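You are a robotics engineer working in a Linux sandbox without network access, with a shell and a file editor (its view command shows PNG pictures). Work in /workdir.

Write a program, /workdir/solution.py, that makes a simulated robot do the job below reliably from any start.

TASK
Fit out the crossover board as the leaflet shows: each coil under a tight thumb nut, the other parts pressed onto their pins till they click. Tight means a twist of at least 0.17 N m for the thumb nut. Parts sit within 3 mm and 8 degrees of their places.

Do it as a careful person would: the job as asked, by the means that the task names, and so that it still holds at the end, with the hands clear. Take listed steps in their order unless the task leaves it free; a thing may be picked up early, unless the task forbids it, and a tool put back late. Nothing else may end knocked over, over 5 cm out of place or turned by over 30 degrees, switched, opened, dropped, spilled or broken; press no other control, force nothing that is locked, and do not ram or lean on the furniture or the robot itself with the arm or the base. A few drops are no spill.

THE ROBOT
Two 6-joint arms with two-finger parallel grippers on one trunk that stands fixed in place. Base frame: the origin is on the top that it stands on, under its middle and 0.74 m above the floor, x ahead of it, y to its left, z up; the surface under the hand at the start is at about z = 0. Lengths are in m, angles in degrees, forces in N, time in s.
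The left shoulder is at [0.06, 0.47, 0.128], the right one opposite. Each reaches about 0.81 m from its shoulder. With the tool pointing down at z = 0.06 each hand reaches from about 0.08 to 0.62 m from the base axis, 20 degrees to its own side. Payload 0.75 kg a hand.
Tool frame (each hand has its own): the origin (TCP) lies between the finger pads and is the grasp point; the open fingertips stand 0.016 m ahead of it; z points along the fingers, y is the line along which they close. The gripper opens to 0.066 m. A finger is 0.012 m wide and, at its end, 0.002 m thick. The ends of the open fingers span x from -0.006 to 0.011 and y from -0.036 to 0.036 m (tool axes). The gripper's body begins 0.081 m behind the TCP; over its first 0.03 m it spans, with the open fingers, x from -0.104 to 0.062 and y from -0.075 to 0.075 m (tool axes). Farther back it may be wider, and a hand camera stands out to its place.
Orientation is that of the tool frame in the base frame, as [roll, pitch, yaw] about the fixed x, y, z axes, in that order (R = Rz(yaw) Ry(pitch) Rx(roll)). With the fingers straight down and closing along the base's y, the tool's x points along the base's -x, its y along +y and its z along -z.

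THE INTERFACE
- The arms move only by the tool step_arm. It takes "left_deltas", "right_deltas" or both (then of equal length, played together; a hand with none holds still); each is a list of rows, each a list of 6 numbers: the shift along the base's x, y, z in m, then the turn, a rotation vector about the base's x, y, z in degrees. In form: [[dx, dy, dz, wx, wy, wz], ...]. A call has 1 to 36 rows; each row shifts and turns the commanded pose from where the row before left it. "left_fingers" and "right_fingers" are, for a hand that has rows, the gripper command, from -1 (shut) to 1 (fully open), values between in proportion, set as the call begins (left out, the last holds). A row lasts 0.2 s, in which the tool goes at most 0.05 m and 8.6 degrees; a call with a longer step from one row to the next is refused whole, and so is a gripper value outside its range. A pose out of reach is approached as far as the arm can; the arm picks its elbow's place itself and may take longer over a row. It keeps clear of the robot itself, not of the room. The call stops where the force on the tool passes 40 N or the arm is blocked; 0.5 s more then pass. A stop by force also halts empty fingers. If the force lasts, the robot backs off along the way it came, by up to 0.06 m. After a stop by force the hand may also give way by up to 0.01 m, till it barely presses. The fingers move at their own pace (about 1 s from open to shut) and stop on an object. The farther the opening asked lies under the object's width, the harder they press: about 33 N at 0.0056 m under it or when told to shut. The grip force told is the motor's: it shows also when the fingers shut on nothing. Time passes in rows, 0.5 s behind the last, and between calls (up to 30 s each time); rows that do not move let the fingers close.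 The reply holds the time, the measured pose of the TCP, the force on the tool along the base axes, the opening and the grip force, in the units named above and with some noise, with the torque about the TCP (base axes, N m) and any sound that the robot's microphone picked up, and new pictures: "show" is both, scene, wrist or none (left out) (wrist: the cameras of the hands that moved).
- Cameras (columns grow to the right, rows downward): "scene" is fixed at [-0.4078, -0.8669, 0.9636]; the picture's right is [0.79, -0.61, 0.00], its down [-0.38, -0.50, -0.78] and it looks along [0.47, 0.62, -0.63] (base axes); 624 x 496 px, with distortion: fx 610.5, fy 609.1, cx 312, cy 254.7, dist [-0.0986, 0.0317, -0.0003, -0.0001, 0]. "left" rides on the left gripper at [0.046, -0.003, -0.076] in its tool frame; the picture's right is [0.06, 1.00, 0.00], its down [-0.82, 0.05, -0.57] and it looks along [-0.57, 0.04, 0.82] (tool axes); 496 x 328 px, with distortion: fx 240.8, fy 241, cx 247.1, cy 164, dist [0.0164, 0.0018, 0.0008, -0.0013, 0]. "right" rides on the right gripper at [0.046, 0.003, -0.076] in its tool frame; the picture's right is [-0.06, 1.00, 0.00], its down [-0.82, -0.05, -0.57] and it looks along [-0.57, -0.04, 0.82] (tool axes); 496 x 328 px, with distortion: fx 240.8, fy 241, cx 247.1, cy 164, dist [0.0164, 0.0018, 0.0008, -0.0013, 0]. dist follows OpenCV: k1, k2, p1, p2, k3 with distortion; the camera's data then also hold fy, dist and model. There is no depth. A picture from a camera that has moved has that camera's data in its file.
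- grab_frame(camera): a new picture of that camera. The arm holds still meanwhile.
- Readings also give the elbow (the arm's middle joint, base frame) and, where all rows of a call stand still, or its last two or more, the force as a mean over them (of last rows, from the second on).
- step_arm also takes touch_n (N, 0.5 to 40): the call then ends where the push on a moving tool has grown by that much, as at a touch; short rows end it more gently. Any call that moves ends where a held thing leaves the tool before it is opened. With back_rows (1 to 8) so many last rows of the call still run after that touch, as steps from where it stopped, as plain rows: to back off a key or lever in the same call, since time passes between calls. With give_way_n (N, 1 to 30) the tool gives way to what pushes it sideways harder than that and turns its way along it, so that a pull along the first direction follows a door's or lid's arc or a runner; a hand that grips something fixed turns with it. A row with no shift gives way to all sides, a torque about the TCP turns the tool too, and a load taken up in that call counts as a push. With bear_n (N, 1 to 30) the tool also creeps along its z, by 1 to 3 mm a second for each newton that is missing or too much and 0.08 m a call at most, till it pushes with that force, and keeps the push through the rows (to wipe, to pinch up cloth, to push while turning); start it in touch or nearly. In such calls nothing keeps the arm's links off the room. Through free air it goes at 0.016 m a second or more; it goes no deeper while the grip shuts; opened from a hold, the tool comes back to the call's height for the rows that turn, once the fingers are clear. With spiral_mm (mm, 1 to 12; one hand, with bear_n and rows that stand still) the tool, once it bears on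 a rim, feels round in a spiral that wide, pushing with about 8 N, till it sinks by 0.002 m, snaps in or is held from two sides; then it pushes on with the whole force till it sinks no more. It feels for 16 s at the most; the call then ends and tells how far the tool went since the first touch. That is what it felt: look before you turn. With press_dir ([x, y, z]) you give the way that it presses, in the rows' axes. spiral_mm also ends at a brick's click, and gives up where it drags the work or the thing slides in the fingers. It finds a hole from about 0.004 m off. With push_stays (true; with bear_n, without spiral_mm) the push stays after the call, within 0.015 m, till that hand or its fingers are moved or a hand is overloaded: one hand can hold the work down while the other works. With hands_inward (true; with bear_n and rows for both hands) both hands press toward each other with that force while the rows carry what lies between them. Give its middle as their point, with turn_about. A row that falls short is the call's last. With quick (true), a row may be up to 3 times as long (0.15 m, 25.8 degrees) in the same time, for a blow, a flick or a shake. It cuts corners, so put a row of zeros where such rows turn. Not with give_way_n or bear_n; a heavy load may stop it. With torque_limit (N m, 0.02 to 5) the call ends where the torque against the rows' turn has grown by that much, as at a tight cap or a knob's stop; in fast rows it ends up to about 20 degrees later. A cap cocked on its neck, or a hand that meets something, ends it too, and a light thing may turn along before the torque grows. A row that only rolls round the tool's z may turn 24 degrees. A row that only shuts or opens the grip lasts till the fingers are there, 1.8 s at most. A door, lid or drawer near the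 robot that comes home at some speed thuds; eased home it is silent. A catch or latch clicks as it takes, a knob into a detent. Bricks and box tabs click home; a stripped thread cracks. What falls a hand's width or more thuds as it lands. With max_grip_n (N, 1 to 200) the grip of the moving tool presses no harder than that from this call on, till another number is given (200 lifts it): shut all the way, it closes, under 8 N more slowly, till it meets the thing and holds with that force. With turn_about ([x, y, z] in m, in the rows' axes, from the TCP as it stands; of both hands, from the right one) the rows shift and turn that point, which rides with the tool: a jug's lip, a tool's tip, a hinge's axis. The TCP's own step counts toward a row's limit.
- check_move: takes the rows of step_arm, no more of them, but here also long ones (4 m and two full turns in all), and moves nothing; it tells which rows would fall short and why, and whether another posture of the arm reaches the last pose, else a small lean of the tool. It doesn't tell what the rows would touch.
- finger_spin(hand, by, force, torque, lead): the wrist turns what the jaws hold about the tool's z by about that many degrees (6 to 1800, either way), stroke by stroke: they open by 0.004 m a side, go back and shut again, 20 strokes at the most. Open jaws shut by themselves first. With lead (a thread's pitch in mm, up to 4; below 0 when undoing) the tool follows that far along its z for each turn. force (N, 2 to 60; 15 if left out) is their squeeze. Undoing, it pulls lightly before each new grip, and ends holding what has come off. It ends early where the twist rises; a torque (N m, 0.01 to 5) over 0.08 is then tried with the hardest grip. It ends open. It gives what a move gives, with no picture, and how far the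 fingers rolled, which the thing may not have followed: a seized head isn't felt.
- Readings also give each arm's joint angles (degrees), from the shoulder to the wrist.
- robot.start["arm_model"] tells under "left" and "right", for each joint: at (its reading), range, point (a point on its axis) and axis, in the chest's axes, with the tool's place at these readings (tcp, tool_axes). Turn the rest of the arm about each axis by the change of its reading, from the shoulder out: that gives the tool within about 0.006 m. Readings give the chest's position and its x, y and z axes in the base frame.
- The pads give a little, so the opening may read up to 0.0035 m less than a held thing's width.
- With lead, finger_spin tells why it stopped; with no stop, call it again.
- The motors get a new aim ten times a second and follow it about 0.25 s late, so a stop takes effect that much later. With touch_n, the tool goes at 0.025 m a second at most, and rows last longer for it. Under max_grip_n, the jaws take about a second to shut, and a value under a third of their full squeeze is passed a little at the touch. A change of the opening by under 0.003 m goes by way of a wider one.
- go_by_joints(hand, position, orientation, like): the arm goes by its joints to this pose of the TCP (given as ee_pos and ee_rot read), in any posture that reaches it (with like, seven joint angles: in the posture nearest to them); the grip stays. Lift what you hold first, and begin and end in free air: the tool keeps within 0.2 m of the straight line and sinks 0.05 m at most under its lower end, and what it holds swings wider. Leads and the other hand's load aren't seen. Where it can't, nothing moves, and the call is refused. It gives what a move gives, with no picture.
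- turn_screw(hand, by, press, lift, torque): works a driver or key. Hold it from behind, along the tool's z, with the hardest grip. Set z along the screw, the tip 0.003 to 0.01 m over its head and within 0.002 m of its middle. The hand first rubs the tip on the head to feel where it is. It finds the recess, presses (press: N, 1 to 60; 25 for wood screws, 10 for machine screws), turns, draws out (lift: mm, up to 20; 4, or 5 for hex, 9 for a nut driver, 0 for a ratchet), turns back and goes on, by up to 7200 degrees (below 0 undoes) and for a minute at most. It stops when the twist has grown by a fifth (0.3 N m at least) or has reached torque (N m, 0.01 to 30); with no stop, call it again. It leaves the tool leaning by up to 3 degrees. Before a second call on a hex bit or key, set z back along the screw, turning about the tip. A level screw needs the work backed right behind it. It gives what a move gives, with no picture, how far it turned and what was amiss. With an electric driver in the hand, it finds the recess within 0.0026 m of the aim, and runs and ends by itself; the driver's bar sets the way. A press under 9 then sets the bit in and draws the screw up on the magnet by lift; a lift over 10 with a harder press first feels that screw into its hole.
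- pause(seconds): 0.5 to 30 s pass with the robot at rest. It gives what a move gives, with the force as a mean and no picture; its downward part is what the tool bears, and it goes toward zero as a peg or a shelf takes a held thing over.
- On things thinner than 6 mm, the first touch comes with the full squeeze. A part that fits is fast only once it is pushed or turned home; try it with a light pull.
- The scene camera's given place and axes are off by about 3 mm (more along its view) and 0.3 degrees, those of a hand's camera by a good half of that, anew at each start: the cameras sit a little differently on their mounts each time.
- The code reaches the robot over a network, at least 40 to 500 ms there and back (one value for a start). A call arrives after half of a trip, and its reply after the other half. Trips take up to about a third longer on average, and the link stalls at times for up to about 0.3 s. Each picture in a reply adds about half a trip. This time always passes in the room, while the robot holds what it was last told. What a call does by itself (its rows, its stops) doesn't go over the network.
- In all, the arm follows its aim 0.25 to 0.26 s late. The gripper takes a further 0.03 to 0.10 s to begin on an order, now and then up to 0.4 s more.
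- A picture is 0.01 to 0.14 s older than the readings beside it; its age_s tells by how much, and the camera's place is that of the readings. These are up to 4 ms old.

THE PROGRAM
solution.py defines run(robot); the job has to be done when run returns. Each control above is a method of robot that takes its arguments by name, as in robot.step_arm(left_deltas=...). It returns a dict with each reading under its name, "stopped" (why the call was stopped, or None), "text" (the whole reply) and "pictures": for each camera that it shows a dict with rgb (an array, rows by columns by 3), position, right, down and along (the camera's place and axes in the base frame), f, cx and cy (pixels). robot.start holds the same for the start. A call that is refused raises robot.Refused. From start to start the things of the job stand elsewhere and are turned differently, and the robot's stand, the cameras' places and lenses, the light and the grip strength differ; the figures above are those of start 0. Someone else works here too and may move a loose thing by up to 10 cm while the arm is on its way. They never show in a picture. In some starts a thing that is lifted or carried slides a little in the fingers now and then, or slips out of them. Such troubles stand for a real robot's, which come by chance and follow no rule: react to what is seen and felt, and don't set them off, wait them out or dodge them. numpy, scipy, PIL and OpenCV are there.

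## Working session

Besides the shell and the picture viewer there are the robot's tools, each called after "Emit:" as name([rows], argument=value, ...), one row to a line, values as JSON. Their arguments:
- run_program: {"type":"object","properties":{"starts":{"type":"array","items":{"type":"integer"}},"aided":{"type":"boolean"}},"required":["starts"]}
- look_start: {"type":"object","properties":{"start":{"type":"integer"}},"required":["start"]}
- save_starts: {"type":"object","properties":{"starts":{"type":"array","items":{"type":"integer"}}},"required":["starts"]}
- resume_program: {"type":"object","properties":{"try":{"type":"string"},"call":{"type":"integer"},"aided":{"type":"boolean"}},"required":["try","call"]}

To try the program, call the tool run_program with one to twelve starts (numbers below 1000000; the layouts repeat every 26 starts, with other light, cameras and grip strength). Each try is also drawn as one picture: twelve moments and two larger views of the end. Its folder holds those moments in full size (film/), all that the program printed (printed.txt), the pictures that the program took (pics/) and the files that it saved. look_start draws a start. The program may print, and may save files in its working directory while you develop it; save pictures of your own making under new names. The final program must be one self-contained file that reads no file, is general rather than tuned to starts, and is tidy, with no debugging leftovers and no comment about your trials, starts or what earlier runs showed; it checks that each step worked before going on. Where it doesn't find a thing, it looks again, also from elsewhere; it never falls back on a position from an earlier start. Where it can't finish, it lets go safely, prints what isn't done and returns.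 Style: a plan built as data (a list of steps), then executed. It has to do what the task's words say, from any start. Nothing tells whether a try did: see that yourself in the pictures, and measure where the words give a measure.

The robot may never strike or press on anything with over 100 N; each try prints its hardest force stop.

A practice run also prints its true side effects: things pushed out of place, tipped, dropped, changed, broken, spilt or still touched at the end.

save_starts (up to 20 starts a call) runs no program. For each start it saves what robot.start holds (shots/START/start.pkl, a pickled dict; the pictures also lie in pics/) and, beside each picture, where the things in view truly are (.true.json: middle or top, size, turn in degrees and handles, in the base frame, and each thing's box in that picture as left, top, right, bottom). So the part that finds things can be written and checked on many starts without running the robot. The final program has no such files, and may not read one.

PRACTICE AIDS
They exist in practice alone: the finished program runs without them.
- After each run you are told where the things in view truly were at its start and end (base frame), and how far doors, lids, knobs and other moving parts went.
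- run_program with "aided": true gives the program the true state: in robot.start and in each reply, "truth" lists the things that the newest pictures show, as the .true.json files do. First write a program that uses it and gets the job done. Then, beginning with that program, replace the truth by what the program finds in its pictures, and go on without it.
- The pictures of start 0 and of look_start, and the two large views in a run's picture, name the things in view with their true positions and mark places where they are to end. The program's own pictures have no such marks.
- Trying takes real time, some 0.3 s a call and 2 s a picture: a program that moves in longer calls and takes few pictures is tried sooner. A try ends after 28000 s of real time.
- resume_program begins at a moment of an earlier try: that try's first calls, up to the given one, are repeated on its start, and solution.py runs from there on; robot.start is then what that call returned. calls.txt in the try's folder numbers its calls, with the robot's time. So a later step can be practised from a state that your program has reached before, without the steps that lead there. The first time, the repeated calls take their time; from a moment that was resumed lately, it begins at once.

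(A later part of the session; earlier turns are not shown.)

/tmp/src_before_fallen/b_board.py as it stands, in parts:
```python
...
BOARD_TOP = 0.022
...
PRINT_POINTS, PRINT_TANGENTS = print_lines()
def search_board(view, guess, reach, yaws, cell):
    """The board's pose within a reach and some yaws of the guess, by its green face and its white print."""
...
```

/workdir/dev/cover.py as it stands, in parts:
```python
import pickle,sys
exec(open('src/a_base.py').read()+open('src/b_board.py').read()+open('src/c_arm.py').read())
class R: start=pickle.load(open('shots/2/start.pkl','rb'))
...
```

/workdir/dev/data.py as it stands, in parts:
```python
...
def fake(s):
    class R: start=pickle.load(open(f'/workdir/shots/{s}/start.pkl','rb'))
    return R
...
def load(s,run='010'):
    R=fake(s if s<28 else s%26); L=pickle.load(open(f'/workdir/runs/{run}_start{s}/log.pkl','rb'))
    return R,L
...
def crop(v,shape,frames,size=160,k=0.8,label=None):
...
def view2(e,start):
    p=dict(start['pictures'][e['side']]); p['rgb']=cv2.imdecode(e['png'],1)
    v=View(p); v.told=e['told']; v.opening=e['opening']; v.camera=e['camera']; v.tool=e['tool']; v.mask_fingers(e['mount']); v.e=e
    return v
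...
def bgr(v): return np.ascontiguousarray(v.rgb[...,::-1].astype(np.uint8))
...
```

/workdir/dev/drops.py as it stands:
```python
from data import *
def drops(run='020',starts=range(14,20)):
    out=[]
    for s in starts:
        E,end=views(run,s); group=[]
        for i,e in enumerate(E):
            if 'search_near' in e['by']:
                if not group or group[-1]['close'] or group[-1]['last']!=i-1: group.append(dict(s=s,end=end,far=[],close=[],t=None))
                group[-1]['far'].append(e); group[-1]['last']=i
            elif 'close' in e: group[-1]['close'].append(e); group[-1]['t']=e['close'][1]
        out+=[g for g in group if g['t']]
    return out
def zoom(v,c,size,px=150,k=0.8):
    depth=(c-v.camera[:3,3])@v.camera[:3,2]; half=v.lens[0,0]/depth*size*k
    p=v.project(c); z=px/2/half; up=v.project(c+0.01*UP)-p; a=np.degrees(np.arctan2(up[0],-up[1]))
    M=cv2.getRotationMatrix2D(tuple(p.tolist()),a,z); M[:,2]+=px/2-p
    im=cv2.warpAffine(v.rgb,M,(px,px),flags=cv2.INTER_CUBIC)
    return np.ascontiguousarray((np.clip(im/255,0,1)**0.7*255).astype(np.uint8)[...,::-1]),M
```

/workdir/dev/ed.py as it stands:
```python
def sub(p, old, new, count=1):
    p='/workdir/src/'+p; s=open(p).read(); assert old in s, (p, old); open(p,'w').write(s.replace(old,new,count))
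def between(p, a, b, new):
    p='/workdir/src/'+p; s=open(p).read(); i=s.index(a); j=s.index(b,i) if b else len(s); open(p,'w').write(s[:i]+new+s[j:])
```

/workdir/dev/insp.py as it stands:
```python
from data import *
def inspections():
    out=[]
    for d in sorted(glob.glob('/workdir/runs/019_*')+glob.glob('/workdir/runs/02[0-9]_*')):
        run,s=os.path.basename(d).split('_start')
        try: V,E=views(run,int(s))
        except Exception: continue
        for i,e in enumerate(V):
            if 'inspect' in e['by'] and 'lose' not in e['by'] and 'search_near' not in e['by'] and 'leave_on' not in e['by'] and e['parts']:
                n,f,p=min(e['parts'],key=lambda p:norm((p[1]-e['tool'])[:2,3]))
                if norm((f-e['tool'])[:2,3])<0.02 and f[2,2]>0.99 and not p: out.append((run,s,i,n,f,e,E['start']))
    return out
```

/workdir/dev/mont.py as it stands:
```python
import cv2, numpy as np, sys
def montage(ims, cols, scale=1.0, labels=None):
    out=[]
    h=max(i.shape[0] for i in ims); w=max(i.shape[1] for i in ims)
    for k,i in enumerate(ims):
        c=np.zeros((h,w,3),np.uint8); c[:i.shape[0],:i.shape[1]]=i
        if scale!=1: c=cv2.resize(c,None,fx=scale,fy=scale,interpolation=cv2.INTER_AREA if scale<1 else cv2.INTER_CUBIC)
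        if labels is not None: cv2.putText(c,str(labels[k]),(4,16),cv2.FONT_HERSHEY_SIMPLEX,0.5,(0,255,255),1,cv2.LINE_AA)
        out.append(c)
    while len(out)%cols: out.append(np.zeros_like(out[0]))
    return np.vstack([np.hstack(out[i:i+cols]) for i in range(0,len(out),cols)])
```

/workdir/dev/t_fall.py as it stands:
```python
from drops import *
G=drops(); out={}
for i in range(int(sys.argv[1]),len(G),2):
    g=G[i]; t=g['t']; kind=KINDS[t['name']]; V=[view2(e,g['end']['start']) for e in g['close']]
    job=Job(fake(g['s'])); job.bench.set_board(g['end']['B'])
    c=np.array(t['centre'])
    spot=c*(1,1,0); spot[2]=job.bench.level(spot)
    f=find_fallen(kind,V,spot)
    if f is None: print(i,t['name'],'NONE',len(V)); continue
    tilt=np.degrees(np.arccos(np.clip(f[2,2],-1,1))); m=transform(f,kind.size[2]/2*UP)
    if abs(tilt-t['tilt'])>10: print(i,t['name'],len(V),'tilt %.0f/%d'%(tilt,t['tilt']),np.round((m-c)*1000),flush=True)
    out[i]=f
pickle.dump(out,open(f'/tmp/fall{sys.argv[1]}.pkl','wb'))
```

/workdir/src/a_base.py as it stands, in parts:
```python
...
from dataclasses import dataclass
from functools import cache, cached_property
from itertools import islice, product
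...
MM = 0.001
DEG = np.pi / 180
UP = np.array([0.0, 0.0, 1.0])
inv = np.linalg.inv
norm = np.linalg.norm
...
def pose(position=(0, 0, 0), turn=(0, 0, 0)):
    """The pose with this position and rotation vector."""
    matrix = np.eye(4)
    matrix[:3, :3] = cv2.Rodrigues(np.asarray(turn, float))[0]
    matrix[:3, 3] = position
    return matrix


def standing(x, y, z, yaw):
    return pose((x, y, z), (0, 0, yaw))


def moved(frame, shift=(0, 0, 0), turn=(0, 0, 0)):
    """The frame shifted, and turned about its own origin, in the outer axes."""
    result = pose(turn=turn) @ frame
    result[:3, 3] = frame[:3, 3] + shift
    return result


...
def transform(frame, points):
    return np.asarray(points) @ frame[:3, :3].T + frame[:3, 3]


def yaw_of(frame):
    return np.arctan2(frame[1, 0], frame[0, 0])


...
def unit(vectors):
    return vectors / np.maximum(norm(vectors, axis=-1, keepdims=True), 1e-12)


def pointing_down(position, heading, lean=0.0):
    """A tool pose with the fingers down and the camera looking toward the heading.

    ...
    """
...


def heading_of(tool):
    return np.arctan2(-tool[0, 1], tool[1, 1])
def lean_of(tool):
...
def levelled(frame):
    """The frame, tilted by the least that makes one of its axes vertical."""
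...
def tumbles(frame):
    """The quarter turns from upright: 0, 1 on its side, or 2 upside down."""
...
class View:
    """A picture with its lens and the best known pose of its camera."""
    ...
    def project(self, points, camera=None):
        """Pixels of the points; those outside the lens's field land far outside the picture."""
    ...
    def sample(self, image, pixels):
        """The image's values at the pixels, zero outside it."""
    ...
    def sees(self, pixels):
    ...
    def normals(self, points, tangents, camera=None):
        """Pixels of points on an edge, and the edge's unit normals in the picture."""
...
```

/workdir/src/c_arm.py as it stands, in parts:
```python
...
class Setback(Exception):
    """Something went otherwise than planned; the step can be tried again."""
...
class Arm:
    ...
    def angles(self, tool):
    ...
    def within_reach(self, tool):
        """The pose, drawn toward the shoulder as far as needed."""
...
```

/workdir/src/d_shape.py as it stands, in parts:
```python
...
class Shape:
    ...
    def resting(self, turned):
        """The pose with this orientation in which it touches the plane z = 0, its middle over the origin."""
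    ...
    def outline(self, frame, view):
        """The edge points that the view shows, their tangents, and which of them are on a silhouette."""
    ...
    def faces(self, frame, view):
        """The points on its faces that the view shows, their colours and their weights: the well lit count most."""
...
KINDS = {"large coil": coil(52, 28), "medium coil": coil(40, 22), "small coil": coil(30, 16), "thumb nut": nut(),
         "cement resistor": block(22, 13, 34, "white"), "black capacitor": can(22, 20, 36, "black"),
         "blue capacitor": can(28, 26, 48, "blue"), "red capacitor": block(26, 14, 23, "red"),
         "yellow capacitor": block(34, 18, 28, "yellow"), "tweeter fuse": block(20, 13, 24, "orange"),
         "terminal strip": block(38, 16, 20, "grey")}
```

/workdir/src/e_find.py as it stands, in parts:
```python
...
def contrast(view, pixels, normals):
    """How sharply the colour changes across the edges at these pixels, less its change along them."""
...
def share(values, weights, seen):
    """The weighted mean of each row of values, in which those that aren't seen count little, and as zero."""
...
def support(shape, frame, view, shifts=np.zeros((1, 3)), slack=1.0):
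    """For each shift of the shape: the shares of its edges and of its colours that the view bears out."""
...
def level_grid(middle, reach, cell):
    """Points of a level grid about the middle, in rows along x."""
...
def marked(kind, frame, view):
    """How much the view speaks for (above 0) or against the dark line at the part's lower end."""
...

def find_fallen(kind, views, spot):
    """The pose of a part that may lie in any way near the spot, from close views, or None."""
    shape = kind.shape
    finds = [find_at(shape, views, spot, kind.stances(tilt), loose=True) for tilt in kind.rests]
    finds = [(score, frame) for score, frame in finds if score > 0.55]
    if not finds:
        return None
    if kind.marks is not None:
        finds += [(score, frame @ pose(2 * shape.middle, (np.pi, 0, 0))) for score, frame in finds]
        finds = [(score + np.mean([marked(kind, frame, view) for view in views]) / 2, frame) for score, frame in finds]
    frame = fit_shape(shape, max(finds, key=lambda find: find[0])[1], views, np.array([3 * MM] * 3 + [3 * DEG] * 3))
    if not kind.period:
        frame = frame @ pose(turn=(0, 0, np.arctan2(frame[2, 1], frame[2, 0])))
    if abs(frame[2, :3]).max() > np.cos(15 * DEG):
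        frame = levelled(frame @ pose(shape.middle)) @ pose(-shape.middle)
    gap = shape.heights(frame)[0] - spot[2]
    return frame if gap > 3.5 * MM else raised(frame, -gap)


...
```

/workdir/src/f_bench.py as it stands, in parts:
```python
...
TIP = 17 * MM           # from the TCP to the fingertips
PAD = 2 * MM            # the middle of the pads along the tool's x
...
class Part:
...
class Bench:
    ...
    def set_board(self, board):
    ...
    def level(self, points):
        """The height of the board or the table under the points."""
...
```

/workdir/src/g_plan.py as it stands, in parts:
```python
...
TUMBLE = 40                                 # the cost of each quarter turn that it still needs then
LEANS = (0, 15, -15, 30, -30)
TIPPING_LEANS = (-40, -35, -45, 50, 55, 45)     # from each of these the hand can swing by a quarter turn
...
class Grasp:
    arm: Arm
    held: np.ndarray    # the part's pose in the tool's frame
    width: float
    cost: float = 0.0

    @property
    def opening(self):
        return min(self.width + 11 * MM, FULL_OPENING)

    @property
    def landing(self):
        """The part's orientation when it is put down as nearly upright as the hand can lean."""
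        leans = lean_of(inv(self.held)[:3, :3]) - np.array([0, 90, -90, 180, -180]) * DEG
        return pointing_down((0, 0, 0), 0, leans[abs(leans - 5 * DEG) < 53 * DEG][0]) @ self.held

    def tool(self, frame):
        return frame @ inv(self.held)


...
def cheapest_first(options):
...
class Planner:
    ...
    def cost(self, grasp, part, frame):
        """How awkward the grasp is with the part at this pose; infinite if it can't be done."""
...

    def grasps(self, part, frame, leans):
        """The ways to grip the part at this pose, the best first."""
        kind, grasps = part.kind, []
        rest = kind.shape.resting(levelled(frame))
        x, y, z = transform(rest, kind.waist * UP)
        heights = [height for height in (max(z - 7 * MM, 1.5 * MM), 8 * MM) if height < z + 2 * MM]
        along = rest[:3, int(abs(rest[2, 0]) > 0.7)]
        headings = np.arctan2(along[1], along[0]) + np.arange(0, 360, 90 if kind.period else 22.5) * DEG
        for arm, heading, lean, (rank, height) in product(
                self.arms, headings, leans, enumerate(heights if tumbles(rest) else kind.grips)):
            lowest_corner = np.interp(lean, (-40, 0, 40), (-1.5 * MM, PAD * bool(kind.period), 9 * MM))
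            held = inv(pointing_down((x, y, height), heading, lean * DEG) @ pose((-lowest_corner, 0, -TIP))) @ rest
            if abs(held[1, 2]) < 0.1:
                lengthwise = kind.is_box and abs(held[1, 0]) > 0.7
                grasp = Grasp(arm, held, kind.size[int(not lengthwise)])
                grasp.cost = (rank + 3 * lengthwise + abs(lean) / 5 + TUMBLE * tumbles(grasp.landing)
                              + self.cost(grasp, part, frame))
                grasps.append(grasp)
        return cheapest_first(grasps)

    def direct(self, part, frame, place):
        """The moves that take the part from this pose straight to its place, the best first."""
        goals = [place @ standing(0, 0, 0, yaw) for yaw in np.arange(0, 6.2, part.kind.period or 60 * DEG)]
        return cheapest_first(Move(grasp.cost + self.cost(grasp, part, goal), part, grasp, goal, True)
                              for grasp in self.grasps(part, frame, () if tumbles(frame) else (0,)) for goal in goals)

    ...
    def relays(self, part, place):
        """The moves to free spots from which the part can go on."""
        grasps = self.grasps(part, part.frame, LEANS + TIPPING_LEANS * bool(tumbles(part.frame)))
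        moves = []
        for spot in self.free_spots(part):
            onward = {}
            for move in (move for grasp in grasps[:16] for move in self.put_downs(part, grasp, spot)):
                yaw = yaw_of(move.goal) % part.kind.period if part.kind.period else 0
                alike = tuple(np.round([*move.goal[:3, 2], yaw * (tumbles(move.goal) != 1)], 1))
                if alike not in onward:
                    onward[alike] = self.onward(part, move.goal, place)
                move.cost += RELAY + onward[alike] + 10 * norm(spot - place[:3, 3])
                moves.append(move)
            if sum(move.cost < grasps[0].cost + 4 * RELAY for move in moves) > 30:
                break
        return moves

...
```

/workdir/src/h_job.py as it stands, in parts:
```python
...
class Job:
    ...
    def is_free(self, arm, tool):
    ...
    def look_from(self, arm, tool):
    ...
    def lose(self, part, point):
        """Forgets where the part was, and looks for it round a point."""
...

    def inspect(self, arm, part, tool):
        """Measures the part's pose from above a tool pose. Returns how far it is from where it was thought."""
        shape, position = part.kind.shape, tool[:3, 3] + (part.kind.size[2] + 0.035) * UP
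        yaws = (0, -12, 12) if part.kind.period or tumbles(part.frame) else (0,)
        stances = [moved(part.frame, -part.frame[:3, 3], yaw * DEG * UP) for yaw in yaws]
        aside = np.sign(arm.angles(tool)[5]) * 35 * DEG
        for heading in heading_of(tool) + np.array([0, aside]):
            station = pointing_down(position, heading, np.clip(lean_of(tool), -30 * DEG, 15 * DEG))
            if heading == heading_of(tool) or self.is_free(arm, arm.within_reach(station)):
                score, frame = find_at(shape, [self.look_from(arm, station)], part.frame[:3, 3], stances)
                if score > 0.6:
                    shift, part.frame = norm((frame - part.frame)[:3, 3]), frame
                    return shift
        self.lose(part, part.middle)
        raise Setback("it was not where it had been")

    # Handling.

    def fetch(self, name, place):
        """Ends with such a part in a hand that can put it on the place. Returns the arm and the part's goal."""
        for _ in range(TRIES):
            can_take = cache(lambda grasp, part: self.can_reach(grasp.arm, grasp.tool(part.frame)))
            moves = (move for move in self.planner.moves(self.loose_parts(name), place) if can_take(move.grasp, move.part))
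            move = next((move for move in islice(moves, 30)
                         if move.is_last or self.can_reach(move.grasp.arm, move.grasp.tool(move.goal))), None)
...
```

```bash
cd /workdir/dev; cat > t_var.py <<'E'
from insp import *
I={(r,s,i):x for r,s,i,*x in inspections()}
D=pickle.load(open('/tmp/min0.pkl','rb'))+pickle.load(open('/tmp/min1.pkl','rb'))
D=[d for d in D if len(d[4])>1]; print(len(D)); F=[]
for key,n,f0,f,M in D:
    _,_,e,st=I[key]; v=view2(e,st); sh=KINDS[n].shape; fs=[]
    for sc,g in M:
        pts,tan,rim=sh.outline(g,v); P=transform(g,pts); px,nr=v.normals(P,tan@g[:3,:3].T)
        S=np.max([contrast(v,px+d*nr,nr) for d in (-1,0,1)],0); S0=np.max([contrast(v,px+d*nr,nr) for d in (-.5,0,.5)],0)
        fs.append(dict(S=S,S0=S0,rim=rim,z=pts[:,2],seen=v.sees(px),col=support(sh,g,v)[1][0],d=norm((g-f0)[:2,3])*1000,g=g,sc=sc))
    F.append((key,n,f0,f,fs))
pickle.dump(F,open('/tmp/feat.pkl','wb'))
E
OMP_NUM_THREADS=1 python3 t_var.py; cat > t_var2.py <<'E'
from data import *
F=pickle.load(open('/tmp/feat.pkl','rb'))
def mk(wb,wi,sat,key='S'):
    def f(x):
        w=np.where(x['z']<1e-4,wb,np.where(x['rim'],1,wi)); S=np.maximum(x[key],0)
        val=np.clip(S/sat,0,1) if sat>0 else S/(S-sat)
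        return share(val,w,x['seen'])*(0.3+0.7*x['col'])
    return f
for name,f in [('cur',mk(1,.3,.05)),('b.3 i.3',mk(.3,.3,.05)),('b.3 i.6',mk(.3,.6,.05)),('b.3 i1',mk(.3,1,.05)),('b1 i1',mk(1,1,.05)),('b.3 i.6 .03',mk(.3,.6,.03)),('b.3 i.6 soft',mk(.3,.6,-.03)),('b.3 i.6 soft S0',mk(.3,.6,-.03,'S0')),('b.5 i.5 S0',mk(.5,.5,.05,'S0')),('b0 i.6',mk(0,.6,.05))]:
    bad=[];mar=[]
    for key,n,f0,_,fs in F:
        sc=np.array([f(x) for x in fs]); near=np.argmin([x['d'] for x in fs]); o=np.delete(sc,near).max(); mar.append(sc[near]-o)
        if sc.argmax()!=near: bad.append((key,n[:4],'%.1f/%.1f'%(fs[near]['d'],fs[sc.argmax()]['d'])))
    print(name,len(bad),np.percentile(mar,[10,25,50]).round(3))
    if name in('b.3 i.6',): print(bad)
E
python3 t_var2.py
```

```text
318
cur 77 [-0.14  0.01  0.1 ]
b.3 i.3 79 [-0.13  0.    0.09]
b.3 i.6 80 [-0.14  0.    0.1 ]
[(('019', '0', 72), 'blue', '1.6/1.8'), (('019', '0', 89), 'term', '0.7/2.6'), (('019', '1', 145), 'ceme', '2.1/2.3'), (('019', '1', 158), 'blac', '0.2/3.1'), (('019', '1', 166), 'blue', '0.5/1.8'), (('019', '1', 172), 'red ', '2.4/3.0'), (('019', '3', 303), 'term', '1.3/1.5'), (('019', '5', 83), 'term', '0.8/2.8'), (('019', '6', 48), 'ceme', '2.4/2.6'), (('019', '6', 54), 'blac', '0.7/3.1'), (('019', '6', 66), 'blue', '1.5/1.6'), (('019', '7', 52), 'ceme', '1.7/2.8'), (('019', '7', 58), 'blac', '1.3/1.8'), (('019', '7', 87), 'term', '0.4/6.4'), (('020', '10', 47), 'blue', '0.6/1.4'), (('020', '11', 48), 'blue', '1.0/2.0'), (('020', '12', 69), 'term', '1.1/1.2'), (('020', '15', 75), 'blac', '3.9/6.8'), (('020', '16', 66), 'twee', '1.1/2.2'), (('020', '17', 57), 'blue', '1.4/2.2'), (('020', '17', 129), 'blac', '0.7/3.4'), (('020', '18', 30), 'blue', '2.0/3.2'), (('020', '18', 96), 'red ', '2.1/3.3'), (('020', '18',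 114), 'term', '1.8/2.0'), (('020', '8', 43), 'blac', '2.2/2.2'), (('020', '8', 48), 'blue', '2.2/3.9'), (('020', '8', 66), 'term', '1.8/1.9'), (('020', '9', 50), 'blue', '1.2/1.8'), (('021', '1', 64), 'blue', '0.9/1.5'), (('021', '1', 70), 'red ', '2.1/3.4'), (('021', '1', 81), 'term', '1.1/2.4'), (('021', '15', 54), 'blac', '1.3/1.8'), (('021', '23', 75), 'red ', '0.7/0.9'), (('021', '23', 133), 'term', '0.7/3.0'), (('021', '3', 55), 'ceme', '1.1/4.7'), (('021', '3', 65), 'blac', '0.8/1.9'), (('021', '3', 93), 'term', '1.0/2.0'), (('021', '4', 61), 'ceme', '1.9/1.9'), (('021', '7', 76), 'blac', '1.1/1.8'), (('021', '7', 82), 'blue', '0.5/2.0'), (('021', '7', 93), 'yell', '1.0/2.7'), (('021', '7', 104), 'term', '1.5/1.9'), (('019', '0', 69), 'blac', '0.6/1.4'), (('019', '0', 93), 'term', '1.1/2.6'), (('019', '1', 154), 'blac', '3.0/6.0'), (('019', '1', 186), 'term', '1.7/4.2'), (('019', '2', 68), 'blue', '0.9/1.6'), (('019', '3', 273), 'blac', '0.8/1.8'), (('019', '3', 279), 'blac', '2.2/6.6'), (('019', '4', 84), 'term', '1.1/1.3'), (('019', '4', 91), 'term', '1.9/2.2'), (('019', '6', 64), 'blue', '0.7/1.9'), (('019', '6', 69), 'red ', '0.8/2.2'), (('019', '7', 68), 'blue', '0.9/1.9'), (('019', '7', 74), 'red ', '0.8/0.9'), (('019', '7', 79), 'yell', '1.4/2.2'), (('019', '7', 85), 'term', '0.7/2.7'), (('020', '10', 39), 'ceme', '0.6/3.4'), (('020', '10', 67), 'term', '0.5/2.6'), (('020', '11', 45), 'blac', '0.8/1.8'), (('020', '11', 51), 'red ', '2.0/3.1'), (('020', '12', 49), 'blue', '1.0/2.5'), (('020', '13', 42), 'blac', '1.3/1.6'), (('020', '13', 47), 'blue', '1.0/1.4'), (('020', '17', 102), 'term', '2.1/2.3'), (('020', '17', 120), 'ceme', '0.7/0.9'), (('020', '19', 39), 'ceme', '0.3/1.4'), (('020', '19', 124), 'blue', '1.5/1.8'), (('020', '8', 52), 'red ', '2.0/2.1'),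 (('021', '1', 84), 'term', '1.0/2.6'), (('021', '15', 51), 'ceme', '0.8/1.0'), (('021', '15', 56), 'blac', '0.9/2.0'), (('021', '16', 78), 'term', '0.3/1.5'), (('021', '23', 124), 'term', '1.8/2.9'), (('021', '3', 62), 'ceme', '0.5/1.2'), (('021', '3', 90), 'term', '1.1/3.6'), (('021', '3', 94), 'term', '0.6/1.3'), (('021', '4', 64), 'blac', '1.5/1.9'), (('021', '4', 77), 'yell', '1.7/3.2'), (('021', '4', 83), 'term', '1.3/1.3')]
b.3 i1 78 [-0.15  0.01  0.11]
b1 i1 75 [-0.15  0.01  0.11]
b.3 i.6 .03 79 [-0.12  0.    0.09]
b.3 i.6 soft 80 [-0.13  0.    0.1 ]
b.3 i.6 soft S0 81 [-0.15 -0.01  0.11]
b.5 i.5 S0 83 [-0.15 -0.    0.11]
b0 i.6 79 [-0.14  0.    0.1 ]
```

```bash
cd /workdir/dev; cat > t_var3.py <<'E'
from insp import *
I={(r,s,i):x for r,s,i,*x in inspections()}
exec(open('t_var2.py').read().split('for name,f')[0])
A,B=mk(1,.3,.05),mk(.3,.7,.05); ims=[]
for key,n,f0,f,fs in F:
    b=np.array([B(x) for x in fs]); o=np.argsort(-b); g=fs[o[0]]['g']
    if norm((g-f)[:2,3])>1.5*MM or b[o[0]]-b[o[1]]<0.02:
        _,_,e,st=I[key]; v=view2(e,st); other=f if norm((g-f)[:2,3])>1.5*MM else fs[o[1]]['g']
        im=crop(v,KINDS[n].shape,[g],220,0.75,label='%s %.2f %.2f %s'%(key[2],b[o[0]],b[o[1]],'CH' if other is f else ''))
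        # redraw with larger dots
        sh=KINDS[n].shape; c=transform(g,sh.middle); depth=(c-v.camera[:3,3])@v.camera[:3,2]; z=110/(v.lens[0,0]/depth*np.ptp(sh.points,axis=0).max()*0.75); p=v.project(c)
        for fr,col in ((other,(0,0,255)),(g,(0,255,0))):
            for q in (v.project(transform(fr,sh.outline(fr,v)[0]))-p)*z+110: cv2.circle(im,tuple(np.round(q).astype(int).tolist()),1,col,-1)
        ims.append(im)
print(len(ims)); ims+=[ims[0]*0]*(-len(ims)%6)
cv2.imwrite('/workdir/v/a.png',np.vstack([np.hstack(ims[i:i+6]) for i in range(0,min(len(ims),36),6)]))
E
OMP_NUM_THREADS=1 python3 t_var3.py
```

```text
34
```

View /workdir/v/a.png

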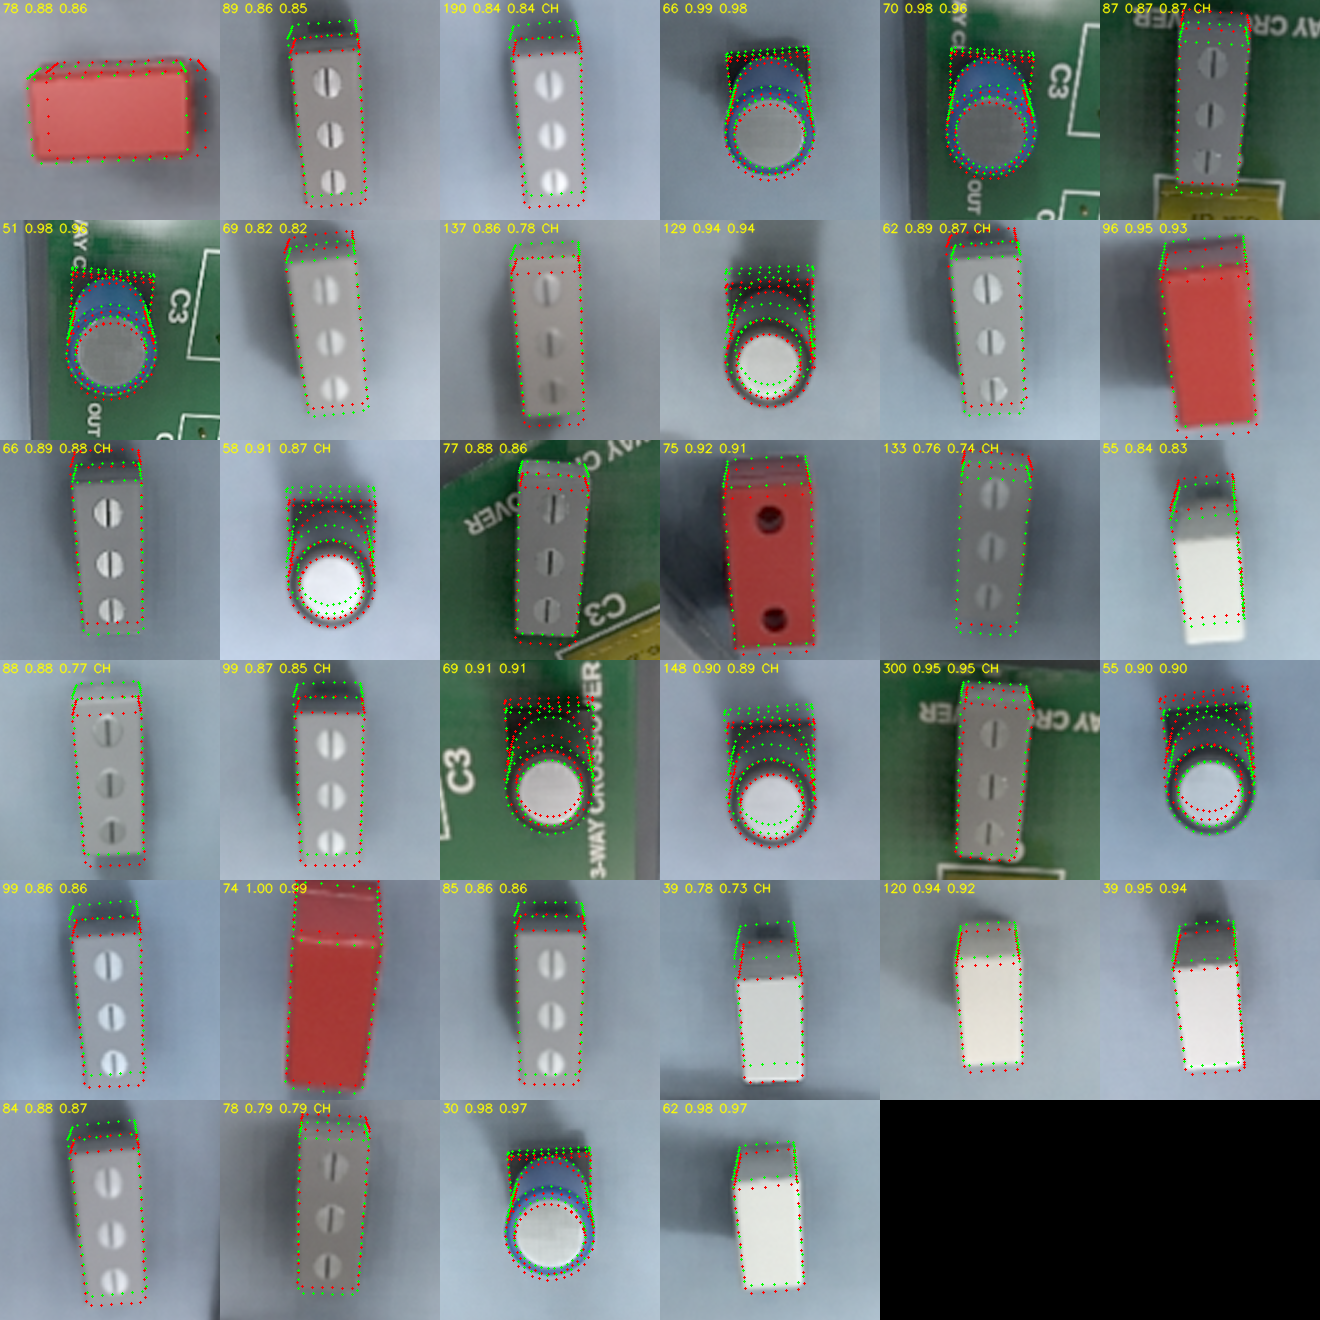

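```bash
cd /workdir/dev; cp -r ../src /tmp/src_run021; python3 - <<'E'
from ed import *
between('h_job.py','    def inspect(self','    # Handling.','''    def inspect(self, arm, part, tool):
        """Measures the part's pose from above a tool pose, in doubt also from aside. Returns how far off it was."""
        yaws = (0, -12, 12) if part.kind.period or tumbles(part.frame) else (0,)
        stances = [moved(part.frame, -part.frame[:3, 3], yaw * DEG * UP) for yaw in yaws]
        find = partial(find_at, part.kind.shape, spot=part.frame[:3, 3], stances=stances)
        above, aside = (arm.within_reach(pointing_down(
            tool[:3, 3] + (part.kind.size[2] + 0.035) * UP, heading_of(tool) + turn, np.clip(lean_of(tool), -30 * DEG, lean)))
            for turn, lean in ((0, 15 * DEG), (np.sign(arm.angles(tool)[5]) * 70 * DEG, 0)))
        views = [self.look_from(arm, above)]
        finds = [find(views)]
        if finds[0][0] < 0.96 and self.is_free(arm, aside):
            views.append(self.look_from(arm, aside))
            finds = [find(views), finds[0], find(views[1:])]
        for score, frame in finds:
            if score > 0.6:
                shift, part.frame = norm((frame - part.frame)[:3, 3]), frame
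                return shift
        self.lose(part, part.middle)
        raise Setback("it was not where it had been")

''')
sub('a_base.py','import cache, cached_property','import cache, cached_property, partial')
# holes
sub('e_find.py','def find_fallen(','''def holed(kind, frame, view):
    """How much the view speaks for (above 0) or against two holes in the part's underside."""
    if unit(view.camera[:3, 3] - frame[:3, 3]) @ -frame[:3, 2] < 0.4:
        return 0.0
    middle_line = level_grid(0, (0.43 * kind.size[0], 0.7 * MM), 0.7 * MM)
    brightness = view.sample(view.tints, view.project(transform(frame, middle_line)))[..., 2].max(0)
    darkness = np.median(brightness) - max(half.min() for half in np.array_split(brightness, 2))
    return np.clip(darkness / 0.4, 0, 1) - 0.5


def find_fallen(''')
sub('e_find.py','''        finds = [(score + np.mean([marked(kind, frame, view) for view in views]) / 2, frame) for score, frame in finds]
''','''        finds = [(score + np.mean([marked(kind, frame, view) + kind.is_box * holed(kind, frame, view) for view in views]) / 2,
                  frame) for score, frame in finds]
''')
between('g_plan.py','    @property\n    def landing','    def tool(self','''    @property
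    def landing(self):
        """The part's orientation when it is put down as nearly upright as the hand can lean."""
        x, _, z = self.held[:3, 2 if abs(self.held[1, 2]) < 0.7 else 0]
        leans = np.arctan2(-x, -z) - np.array([0, 90, -90, 180, -180]) * DEG
        return pointing_down((0, 0, 0), 0, leans[abs(leans - 5 * DEG) < 53 * DEG][0]) @ self.held

''')
between('g_plan.py','    def grasps(self','    def direct(','''    def grasps(self, part, frame, leans, skews=(0,)):
        """The ways to grip the part at this pose, the best first. A skew turns the fingers off its faces."""
        kind, grasps = part.kind, []
        rest = kind.shape.resting(levelled(frame))
        depth = transform(rest, kind.waist * UP)[2]
        heights = [height for height in (max(depth - 7 * MM, 1.5 * MM), 8 * MM) if height < depth + 2 * MM]
        along = rest[:3, int(abs(rest[2, 0]) > 0.7)]
        headings = np.arctan2(along[1], along[0]) + np.arange(0, 360, 90 if kind.period or tumbles(rest) == 1 else 22.5) * DEG
        for arm, heading, skew, lean, (rank, height) in product(
                self.arms, headings, skews, leans, enumerate(heights if tumbles(rest) else kind.grips)):
            across = abs(standing(0, 0, 0, heading)[:3, 1] @ rest[:3, :3]).argmax()
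            x, y, _ = transform(rest, kind.size[2] / 2 * UP if across == 2 else kind.waist * UP)
            lowest_corner = np.interp(lean, (-40, 0, 40), (-1.5 * MM, PAD * bool(kind.period), 9 * MM))
            tips = pointing_down((x, y, height), heading + skew * DEG, lean * DEG)
            grasp = Grasp(arm, inv(tips @ pose((-lowest_corner, 0, -TIP))) @ rest, kind.size[across])
            if across < 2 or lean in LEANS:
                grasp.cost = (rank + 3 * (kind.is_box and across != 1) + abs(lean) / 5 + abs(skew) / 2
                              + TUMBLE * tumbles(grasp.landing) + self.cost(grasp, part, frame))
                grasps.append(grasp)
        return cheapest_first(grasps)

''')
sub('g_plan.py','''        grasps = self.grasps(part, part.frame, LEANS + TIPPING_LEANS * bool(tumbles(part.frame)))
''','''        leans = LEANS + TIPPING_LEANS * bool(tumbles(part.frame))
        grasps = self.grasps(part, part.frame, leans) or self.grasps(part, part.frame, LEANS, (-10, 10))
''')
E
export OMP_NUM_THREADS=1; (timeout 570 python3 t_plan.py up $(seq 13 19) 0 1 2 3 4 5 > /tmp/p0.txt & timeout 570 python3 t_plan.py up $(seq 20 25) 6 7 8 9 10 11 12 > /tmp/p1.txt; wait); cat /tmp/p0.txt /tmp/p1.txt
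```

```text
13 L1:r14/15>l0 L2:l0 L3:l11>r0 L1:l1 L2:l1 L3:l14>r1 R1:r0 R2:r0 C2:r14/15>l0 C1:r11>l0 C4:r0 C3:r0 F1:r0 IN:r12>l2 OUT:r1 19s
14 L1:l1 L2:l0 L3:l10>r0 L1:l1 L2:l1 L3:l14>r1 R1:r1 R2:r1 C2:r10>l0 C1:l4 C4:r0 C3:r0 F1:r0 IN:r12>l2 OUT:r1 18s
15 L1:l0 L2:l0 L3:l0 L1:l1 L2:l2 L3:- R1:r0 R2:r0 C2:r10>l0 C1:r11>l1 C4:r0 C3:r2 F1:- IN:r12>l2 OUT:r4 14s
16 L1:l0 L2:l1 L3:l10>r0 L1:l1 L2:l1 L3:l14>r1 R1:r0 R2:r2 C2:r6 C1:r11>l1 C4:r0 C3:r0 F1:r4 IN:l2 OUT:l19/-15>r0 16s
17 L1:l0 L2:l0 L3:l0 L1:l1 L2:l2 L3:l22/-30>l1 R1:r0 R2:r1 C2:r13/15>l0 C1:r13>l0 C4:r0 C3:r12>l0 F1:r2 IN:r14>l2 OUT:r0 22s
18 L1:l0 L2:l1 L3:l10>r0 L1:l1 L2:r1 L3:l17>r1 R1:r0 R2:r1 C2:r0 C1:l4 C4:r1 C3:r0 F1:r0 IN:r2 OUT:r0 12s
19 L1:l0 L2:l0 L3:l0 L1:l1 L2:l2 L3:l9 R1:r2 R2:r29>r1 C2:r10>l0 C1:r11>l1 C4:r0 C3:r2 F1:r0 IN:r12>l2 OUT:r3 20s
0 L1:l0 L2:- L3:l11>r0 L1:l1 L2:r1 L3:l14>r1 R1:r0 R2:r0 C2:r0 C1:l14 C4:r17/-15>r0 C3:r2 F1:r0 IN:r2 OUT:r1 16s
1 L1:l0 L2:l0 L3:l11>r0 L1:l1 L2:l1 L3:l21/-15>r1 R1:r1 R2:r1 C2:r10>l0 C1:r11>l1 C4:r2 C3:r1 F1:r1 IN:r12>l2 OUT:r4 22s
2 L1:l15/15>l0 L2:l0 L3:l10>r0 L1:l1 L2:l1 L3:l14>r1 R1:r5 R2:r4 C2:r10>l0 C1:r11>l0 C4:r0 C3:r1 F1:r1 IN:r12>l2 OUT:r12 26s
3 L1:l0 L2:l0 L3:l10>r0 L1:l1 L2:l1 L3:l14>r1 R1:r0 R2:r1 C2:r12>l0 C1:r11>l0 C4:r0 C3:r0 F1:l14>r0 IN:r8 OUT:r6 14s
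4 L1:l0 L2:l0 L3:r0 L1:l1 L2:l1 L3:l6 R1:r1 R2:r1 C2:- C1:r14/-15>l0 C4:r0 C3:r3 F1:r0 IN:r3 OUT:r1 5s
5 L1:l0 L2:l0 L3:l10>r0 L1:l1 L2:l1 L3:l14>r1 R1:r0 R2:r11 C2:l1 C1:l3 C4:r0 C3:r0 F1:r0 IN:r7 OUT:r0 8s
20 L1:l0 L2:l0 L3:l1 L1:l1 L2:l1 L3:l2 R1:r0 R2:r1 C2:l0 C1:- C4:r0 C3:r19/30>l0 F1:r1 IN:r13>l2 OUT:r2 11s
21 L1:l0 L2:l0 L3:l10>r0 L1:l1 L2:l1 L3:l14>r1 R1:r0 R2:r3 C2:r10>l0 C1:r11>l1 C4:r1 C3:r1 F1:r0 IN:r12>l2 OUT:r1 19s
22 L1:l0 L2:l3 L3:l14/-15>l1 L1:l1 L2:l1 L3:- R1:r0 R2:r0 C2:r11>l0 C1:r11>l0 C4:r0 C3:r3 F1:- IN:l2 OUT:r0 10s
23 L1:l1 L2:l0 L3:l10>r0 L1:l1 L2:l1 L3:r1 R1:r2 R2:r2 C2:r15/15>l0 C1:r11>l1 C4:r0 C3:r0 F1:r1 IN:r12>l2 OUT:r0 17s
24 L1:l0 L2:l4 L3:r0 L1:l1 L2:l15>r2 L3:l15>r1 R1:r1 R2:- C2:r1 C1:r12>l2 C4:r0 C3:r1 F1:NONE(room -2, [ 0.27 -0.21]) IN:r2 OUT:r4 16s
25 L1:l0 L2:l11 L3:l0 L1:l1 L2:l1 L3:l2 R1:r0 R2:r2 C2:r11>l0 C1:r12>l1 C4:r0 C3:r4 F1:r0 IN:r13>l2 OUT:r1 20s
6 L1:l0 L2:l3 L3:l0 L1:l1 L2:l1 L3:l1 R1:r1 R2:r6 C2:r13/15>l0 C1:r14/15>l1 C4:r0 C3:r13/15>l0 F1:r7 IN:l2 OUT:r0 14s
7 L1:l0 L2:l0 L3:l10>r0 L1:l1 L2:l1 L3:l18/-15>r1 R1:r1 R2:r12 C2:r4 C1:r11>l1 C4:l15/15>r0 C3:r0 F1:r0 IN:r4 OUT:r0 18s
8 L1:l0 L2:l0 L3:l1 L1:l1 L2:l1 L3:- R1:r0 R2:r3 C2:r12>l0 C1:l1 C4:r1 C3:r12>l0 F1:r0 IN:r14>l2 OUT:r0 15s
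9 L1:l0 L2:l0 L3:l10>r0 L1:l1 L2:l1 L3:l14>r1 R1:r0 R2:r1 C2:r10>l0 C1:r11>l0 C4:r1 C3:r1 F1:r0 IN:r7 OUT:r1 16s
10 L1:l0 L2:l2 L3:l10>r0 L1:l1 L2:l1 L3:r1 R1:r1 R2:r1 C2:r13>l0 C1:l1 C4:r0 C3:r0 F1:r1 IN:r12>l2 OUT:r18/-15>r1 17s
11 L1:l0 L2:r13 L3:l14/-15>r0 L1:l1 L2:l2 L3:l15>r1 R1:r1 R2:r14 C2:r0 C1:r6 C4:r1 C3:r1 F1:r0 IN:r2 OUT:r2 13s
12 L1:l0 L2:l0 L3:l0 L1:l1 L2:l1 L3:l4 R1:r0 R2:r2 C2:r10>l0 C1:r11>l1 C4:r5 C3:r2 F1:r1 IN:r12>l2 OUT:r0 11s
```

```bash
cd /workdir/dev; python3 - <<'E'
import json
for cam in ('scene','left','right'):
    print(cam,[(t['name'],t['centre'],t['yaw']) for t in json.load(open(f'/workdir/shots/24/pics/000_{cam}.true.json'))['things'] if t['centre'][1]<-0.1])
E
grep found ../runs/010_start24/out.txt | head -20; ls ../runs | grep start24
export OMP_NUM_THREADS=1; (timeout 500 python3 t_fall.py 0 & timeout 500 python3 t_fall.py 1; wait)
```

```text
scene [('blue capacitor', [0.088, -0.213, 0.024], 74.0), ('yellow capacitor', [0.173, -0.122, 0.014], 157.0), ('red capacitor', [0.291, -0.35, 0.012], 47.0), ('tweeter fuse', [0.27, -0.21, 0.012], 119.0), ('cement resistor', [0.235, -0.234, 0.017], -78.0), ('terminal strip', [0.354, -0.513, 0.01], -7.0), ('leaflet', [0.612, -0.104, 0.133], -93.0)]
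left [('blue capacitor', [0.088, -0.213, 0.024], 74.0), ('yellow capacitor', [0.173, -0.122, 0.014], 157.0), ('red capacitor', [0.291, -0.35, 0.012], 47.0), ('tweeter fuse', [0.27, -0.21, 0.012], 119.0), ('cement resistor', [0.235, -0.234, 0.017], -78.0), ('terminal strip', [0.354, -0.513, 0.01], -7.0), ('leaflet', [0.612, -0.104, 0.133], -93.0)]
right [('blue capacitor', [0.088, -0.213, 0.024], 74.0), ('yellow capacitor', [0.173, -0.122, 0.014], 157.0), ('red capacitor', [0.291, -0.35, 0.012], 47.0), ('tweeter fuse', [0.27, -0.21, 0.012], 119.0), ('cement resistor', [0.235, -0.234, 0.017], -78.0), ('terminal strip', [0.354, -0.513, 0.01], -7.0), ('leaflet', [0.612, -0.104, 0.133], -93.0)]
010_start24
```

```bash
cd /workdir/dev; cat > t_tmp.py <<'E'
from data import *
R=fake(24); scene=View(R.start['pictures']['scene'])
B=search_board(scene,standing(0.3,0,BOARD_TOP,-90*DEG),0.2,np.arange(-30,31,3)*DEG,3*MM); print(B[:3,3],yaw_of(B)/DEG)
im=bgr(scene)
for q in scene.project(transform(B,PRINT_POINTS)): cv2.circle(im,tuple(np.round(q).astype(int).tolist()),0,(0,0,255),-1)
cv2.imwrite('/workdir/v/a.png',cv2.resize(im[100:420,230:624],None,fx=2.6,fy=2.6,interpolation=cv2.INTER_CUBIC))
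E
python3 t_tmp.py
```

```text
[ 0.32 -0.04  0.02] -90.0
```

View /workdir/v/a.png

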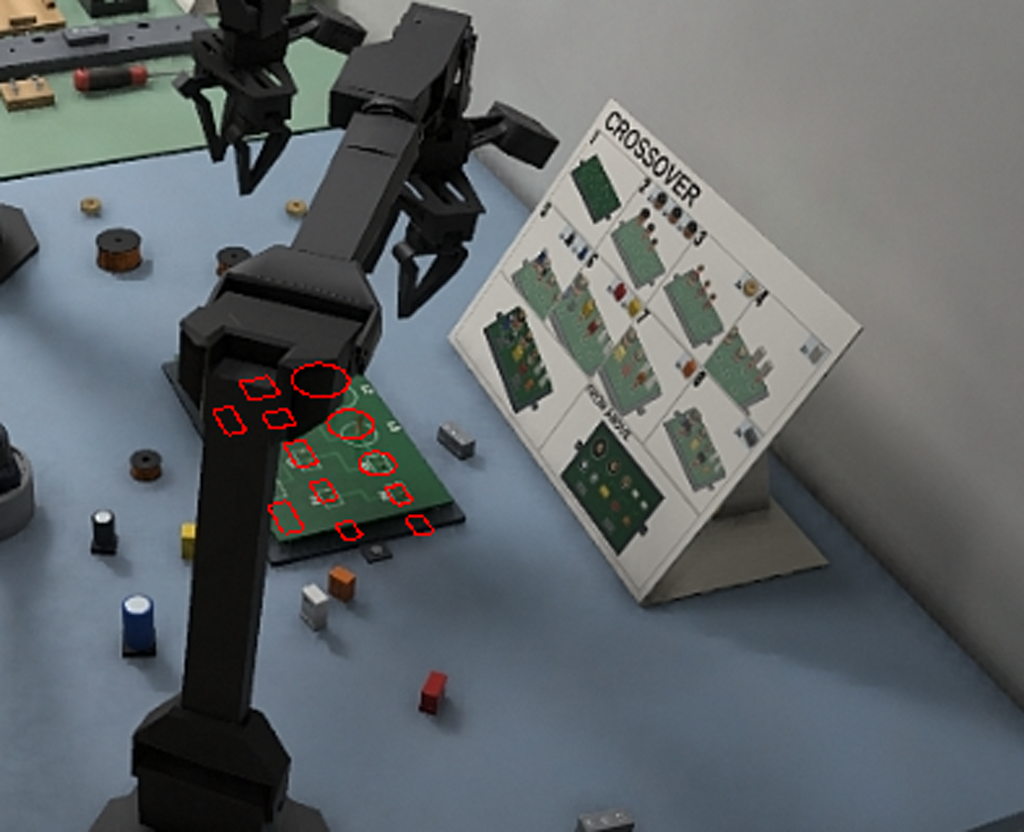

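```bash
cd /workdir/dev; cat > t_exam.py <<'E'
from data import *
import re
for rs in sys.argv[1:]:
    run,s=rs.split(':'); V,E=views(run,int(s)); n=-1; cur=None
    for l in open(f'/workdir/runs/{run}_start{s}/out.txt'):
        m=re.search(r'> examine ([a-z ]+)@\[(.*?)\]',l)
        if m: cur=[m.group(1),np.array(m.group(2).split(),float)*MM,[]]
        m=re.search(r' look (\d+)',l)
        if m and cur: cur[2].append(V[int(m.group(1))])
        if 'find_fallen' in l and cur and cur[2]:
            name,p,es=cur; cur=None; kind=KINDS[name]; b=Job(fake(int(s)%26)).bench; b.set_board(E['B'])
            f0=min([f for n,f,_ in es[0]['parts'] if n==name],key=lambda f:norm(f[:3,3]-p)); mid=Part(name,f0).middle
            spot=np.r_[mid[:2],b.level(mid)]; W=[view2(e,E['start']) for e in es]; f=find_fallen(kind,W,spot)
            T=[t for e in es for t in e['truth'] or [] if t['name']==name and norm(np.array(t['centre'][:2])-spot[:2])<0.03]
            tilt=None if f is None else round(np.degrees(np.arccos(np.clip(f[2,2],-1,1))))
            ok=(f is None and not T) or (f is not None and T and abs(tilt-T[0]['tilt'])<10)
            if not ok or kind.is_box: print(rs,name,tilt,T and T[0]['tilt'],'OK' if ok else 'BAD',f is not None and kind.is_box and np.round([holed(kind,f,v) for v in W],2),flush=True)
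E
export OMP_NUM_THREADS=1; (timeout 570 python3 t_exam.py 021:20 021:21 021:22 021:27 021:4 021:7 > /tmp/e0.txt 2>&1 & timeout 570 python3 t_exam.py 021:23 021:3 > /tmp/e1.txt 2>&1; wait); cat /tmp/e0.txt /tmp/e1.txt
```

```text
021:20 yellow capacitor 0 0 OK [0. 0. 0. 0.]
021:20 cement resistor 90 90 OK [0. 0. 0. 0.]
021:20 cement resistor 0 0 OK [0. 0. 0. 0.]
021:21 medium coil 0 180 BAD False
021:22 cement resistor 90 90 OK [0. 0. 0. 0.]
021:22 cement resistor 0 0 OK [0. 0. 0. 0.]
021:22 tweeter fuse 0 0 OK [0. 0. 0. 0.]
021:22 tweeter fuse 0 0 OK [0. 0. 0. 0.]
021:23 red capacitor 180 180 OK [0.5 0.5 0.5 0.5]
021:23 red capacitor 180 180 OK [0.5 0.5 0.5 0.5]
021:23 red capacitor 180 180 OK [0.5 0.5 0.5 0.5]
021:23 red capacitor 180 [] BAD [0.5 0.5 0.5 0.5]
021:23 red capacitor 180 180 OK [0.5 0.5 0.5 0.5]
021:23 red capacitor 180 180 OK [0.5 0.5 0.5 0.5]
021:23 red capacitor 180 180 OK [0.35 0.5  0.5  0.5 ]
021:23 red capacitor 180 180 OK [0.5 0.5 0.5 0.5]
021:23 terminal strip 0 0 OK [0. 0. 0. 0.]
021:3 cement resistor 0 0 OK [0. 0. 0. 0.]
```

```bash
cd /workdir/dev; export OMP_NUM_THREADS=1; (timeout 570 python3 t_plan.py fall 1 2 3 4 > /tmp/p0.txt 2>&1 & timeout 570 python3 t_plan.py fall 5 6 7 9 > /tmp/p1.txt 2>&1; wait); cat /tmp/p0.txt /tmp/p1.txt
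```

```text
1 L1:[0,90]l20/-35>l0 L2:[0,90]l20/-35>l0 L3:[B0,90]l58>r27/55>r0 L1:[0,180]l73/-35>r33/-45>l1 L2:[B0,90]l61/15>r31/-45>l1 L3:[0,90]l58>r26/55>r1 R1:[B0,90]r21/-35>r0 R2:[90,0]r25/-35>r0 C2:[B0,92]l21/-37>l0 C1:[0,180]r75/-35T>l24/-35>l1 C4:[0,90]r28/-35>r0 C3:[90,0]r29/-35>l0 F1:[B90,0]r75/15T>r23/-35T>r0 IN:[B90,0]l78/15>r28/50>l3 OUT:[90,0]r28/50>r1 189s
2 L1:[B0,90]l58>l19/-35>l0 L2:[0,90]l58>r20/-45>l0 L3:[B0,90]l59>r32/55>r0 L1:[0,180]l84/-40T>l33/45>l1 L2:[B0,180]NONE(room 11, [0.33 0.14]) L3:[B0,180]l119>l73/-35>r42/50>r1 R1:[90,0]r28/-35>r0 R2:[90,0]r31/45>r0 C2:[0,180]r72/-35>r23/-35>l0 C1:[0,180]r71/-35T>r24/-35>l0 C4:[0,90]r20/-35>r0 C3:[B90,0]r24/-40>l0 F1:[B0,90]r21/-35>r0 IN:[0,90]r24/-45>l2 OUT:[0,90]r22/50>r1 210s
5 L1:[0,90]l19/-35>l0 L2:[0,90]l26/-35>l0 L3:[0,90]l58>r32/55>r0 L1:[B0,180]r87/-35T>r35/45>l1 L2:[B0,90]l61>r32/-45>l1 L3:[0,180]l87/-35>r46/45>r1 R1:[0,90]r59>r19/-35>r1 R2:[90,0]r28/-35>r0 C2:[0,180]l72/-35T>l18/-35>l0 C1:[0,92]r22/47>l1 C4:[90,0]r23/-35>r0 C3:[B0,90]r61>l18/-35>l0 F1:[90,0]r23/-35>r1 IN:[0,90]r36/-35>l2 OUT:[90,0]r66>l27/50>r1 236s
6 L1:[0,90]l19/-35>l0 L2:[B0,90]l24/-40>l0 L3:[0,90]l30/50>l0 L1:[0,90]r30/55>l1 L2:[0,90]l32/45>l1 L3:[0,180]NONE(room 103, [0.3  0.35]) R1:[0,90]r65>l23/-35>r4 R2:[0,90]r27/-35T>r1 C2:[B0,180]l78/55>l19/-35>l0 C1:[B0,180]r69/-35T>l20/-35>l0 C4:[0,90]r19/-35>l1 C3:[0,90]r18/-35>l1 F1:[0,90]r23/-35>r4 IN:[0,90]r28/-35>l2 OUT:[0,90]r27/-35>l1 232s
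```

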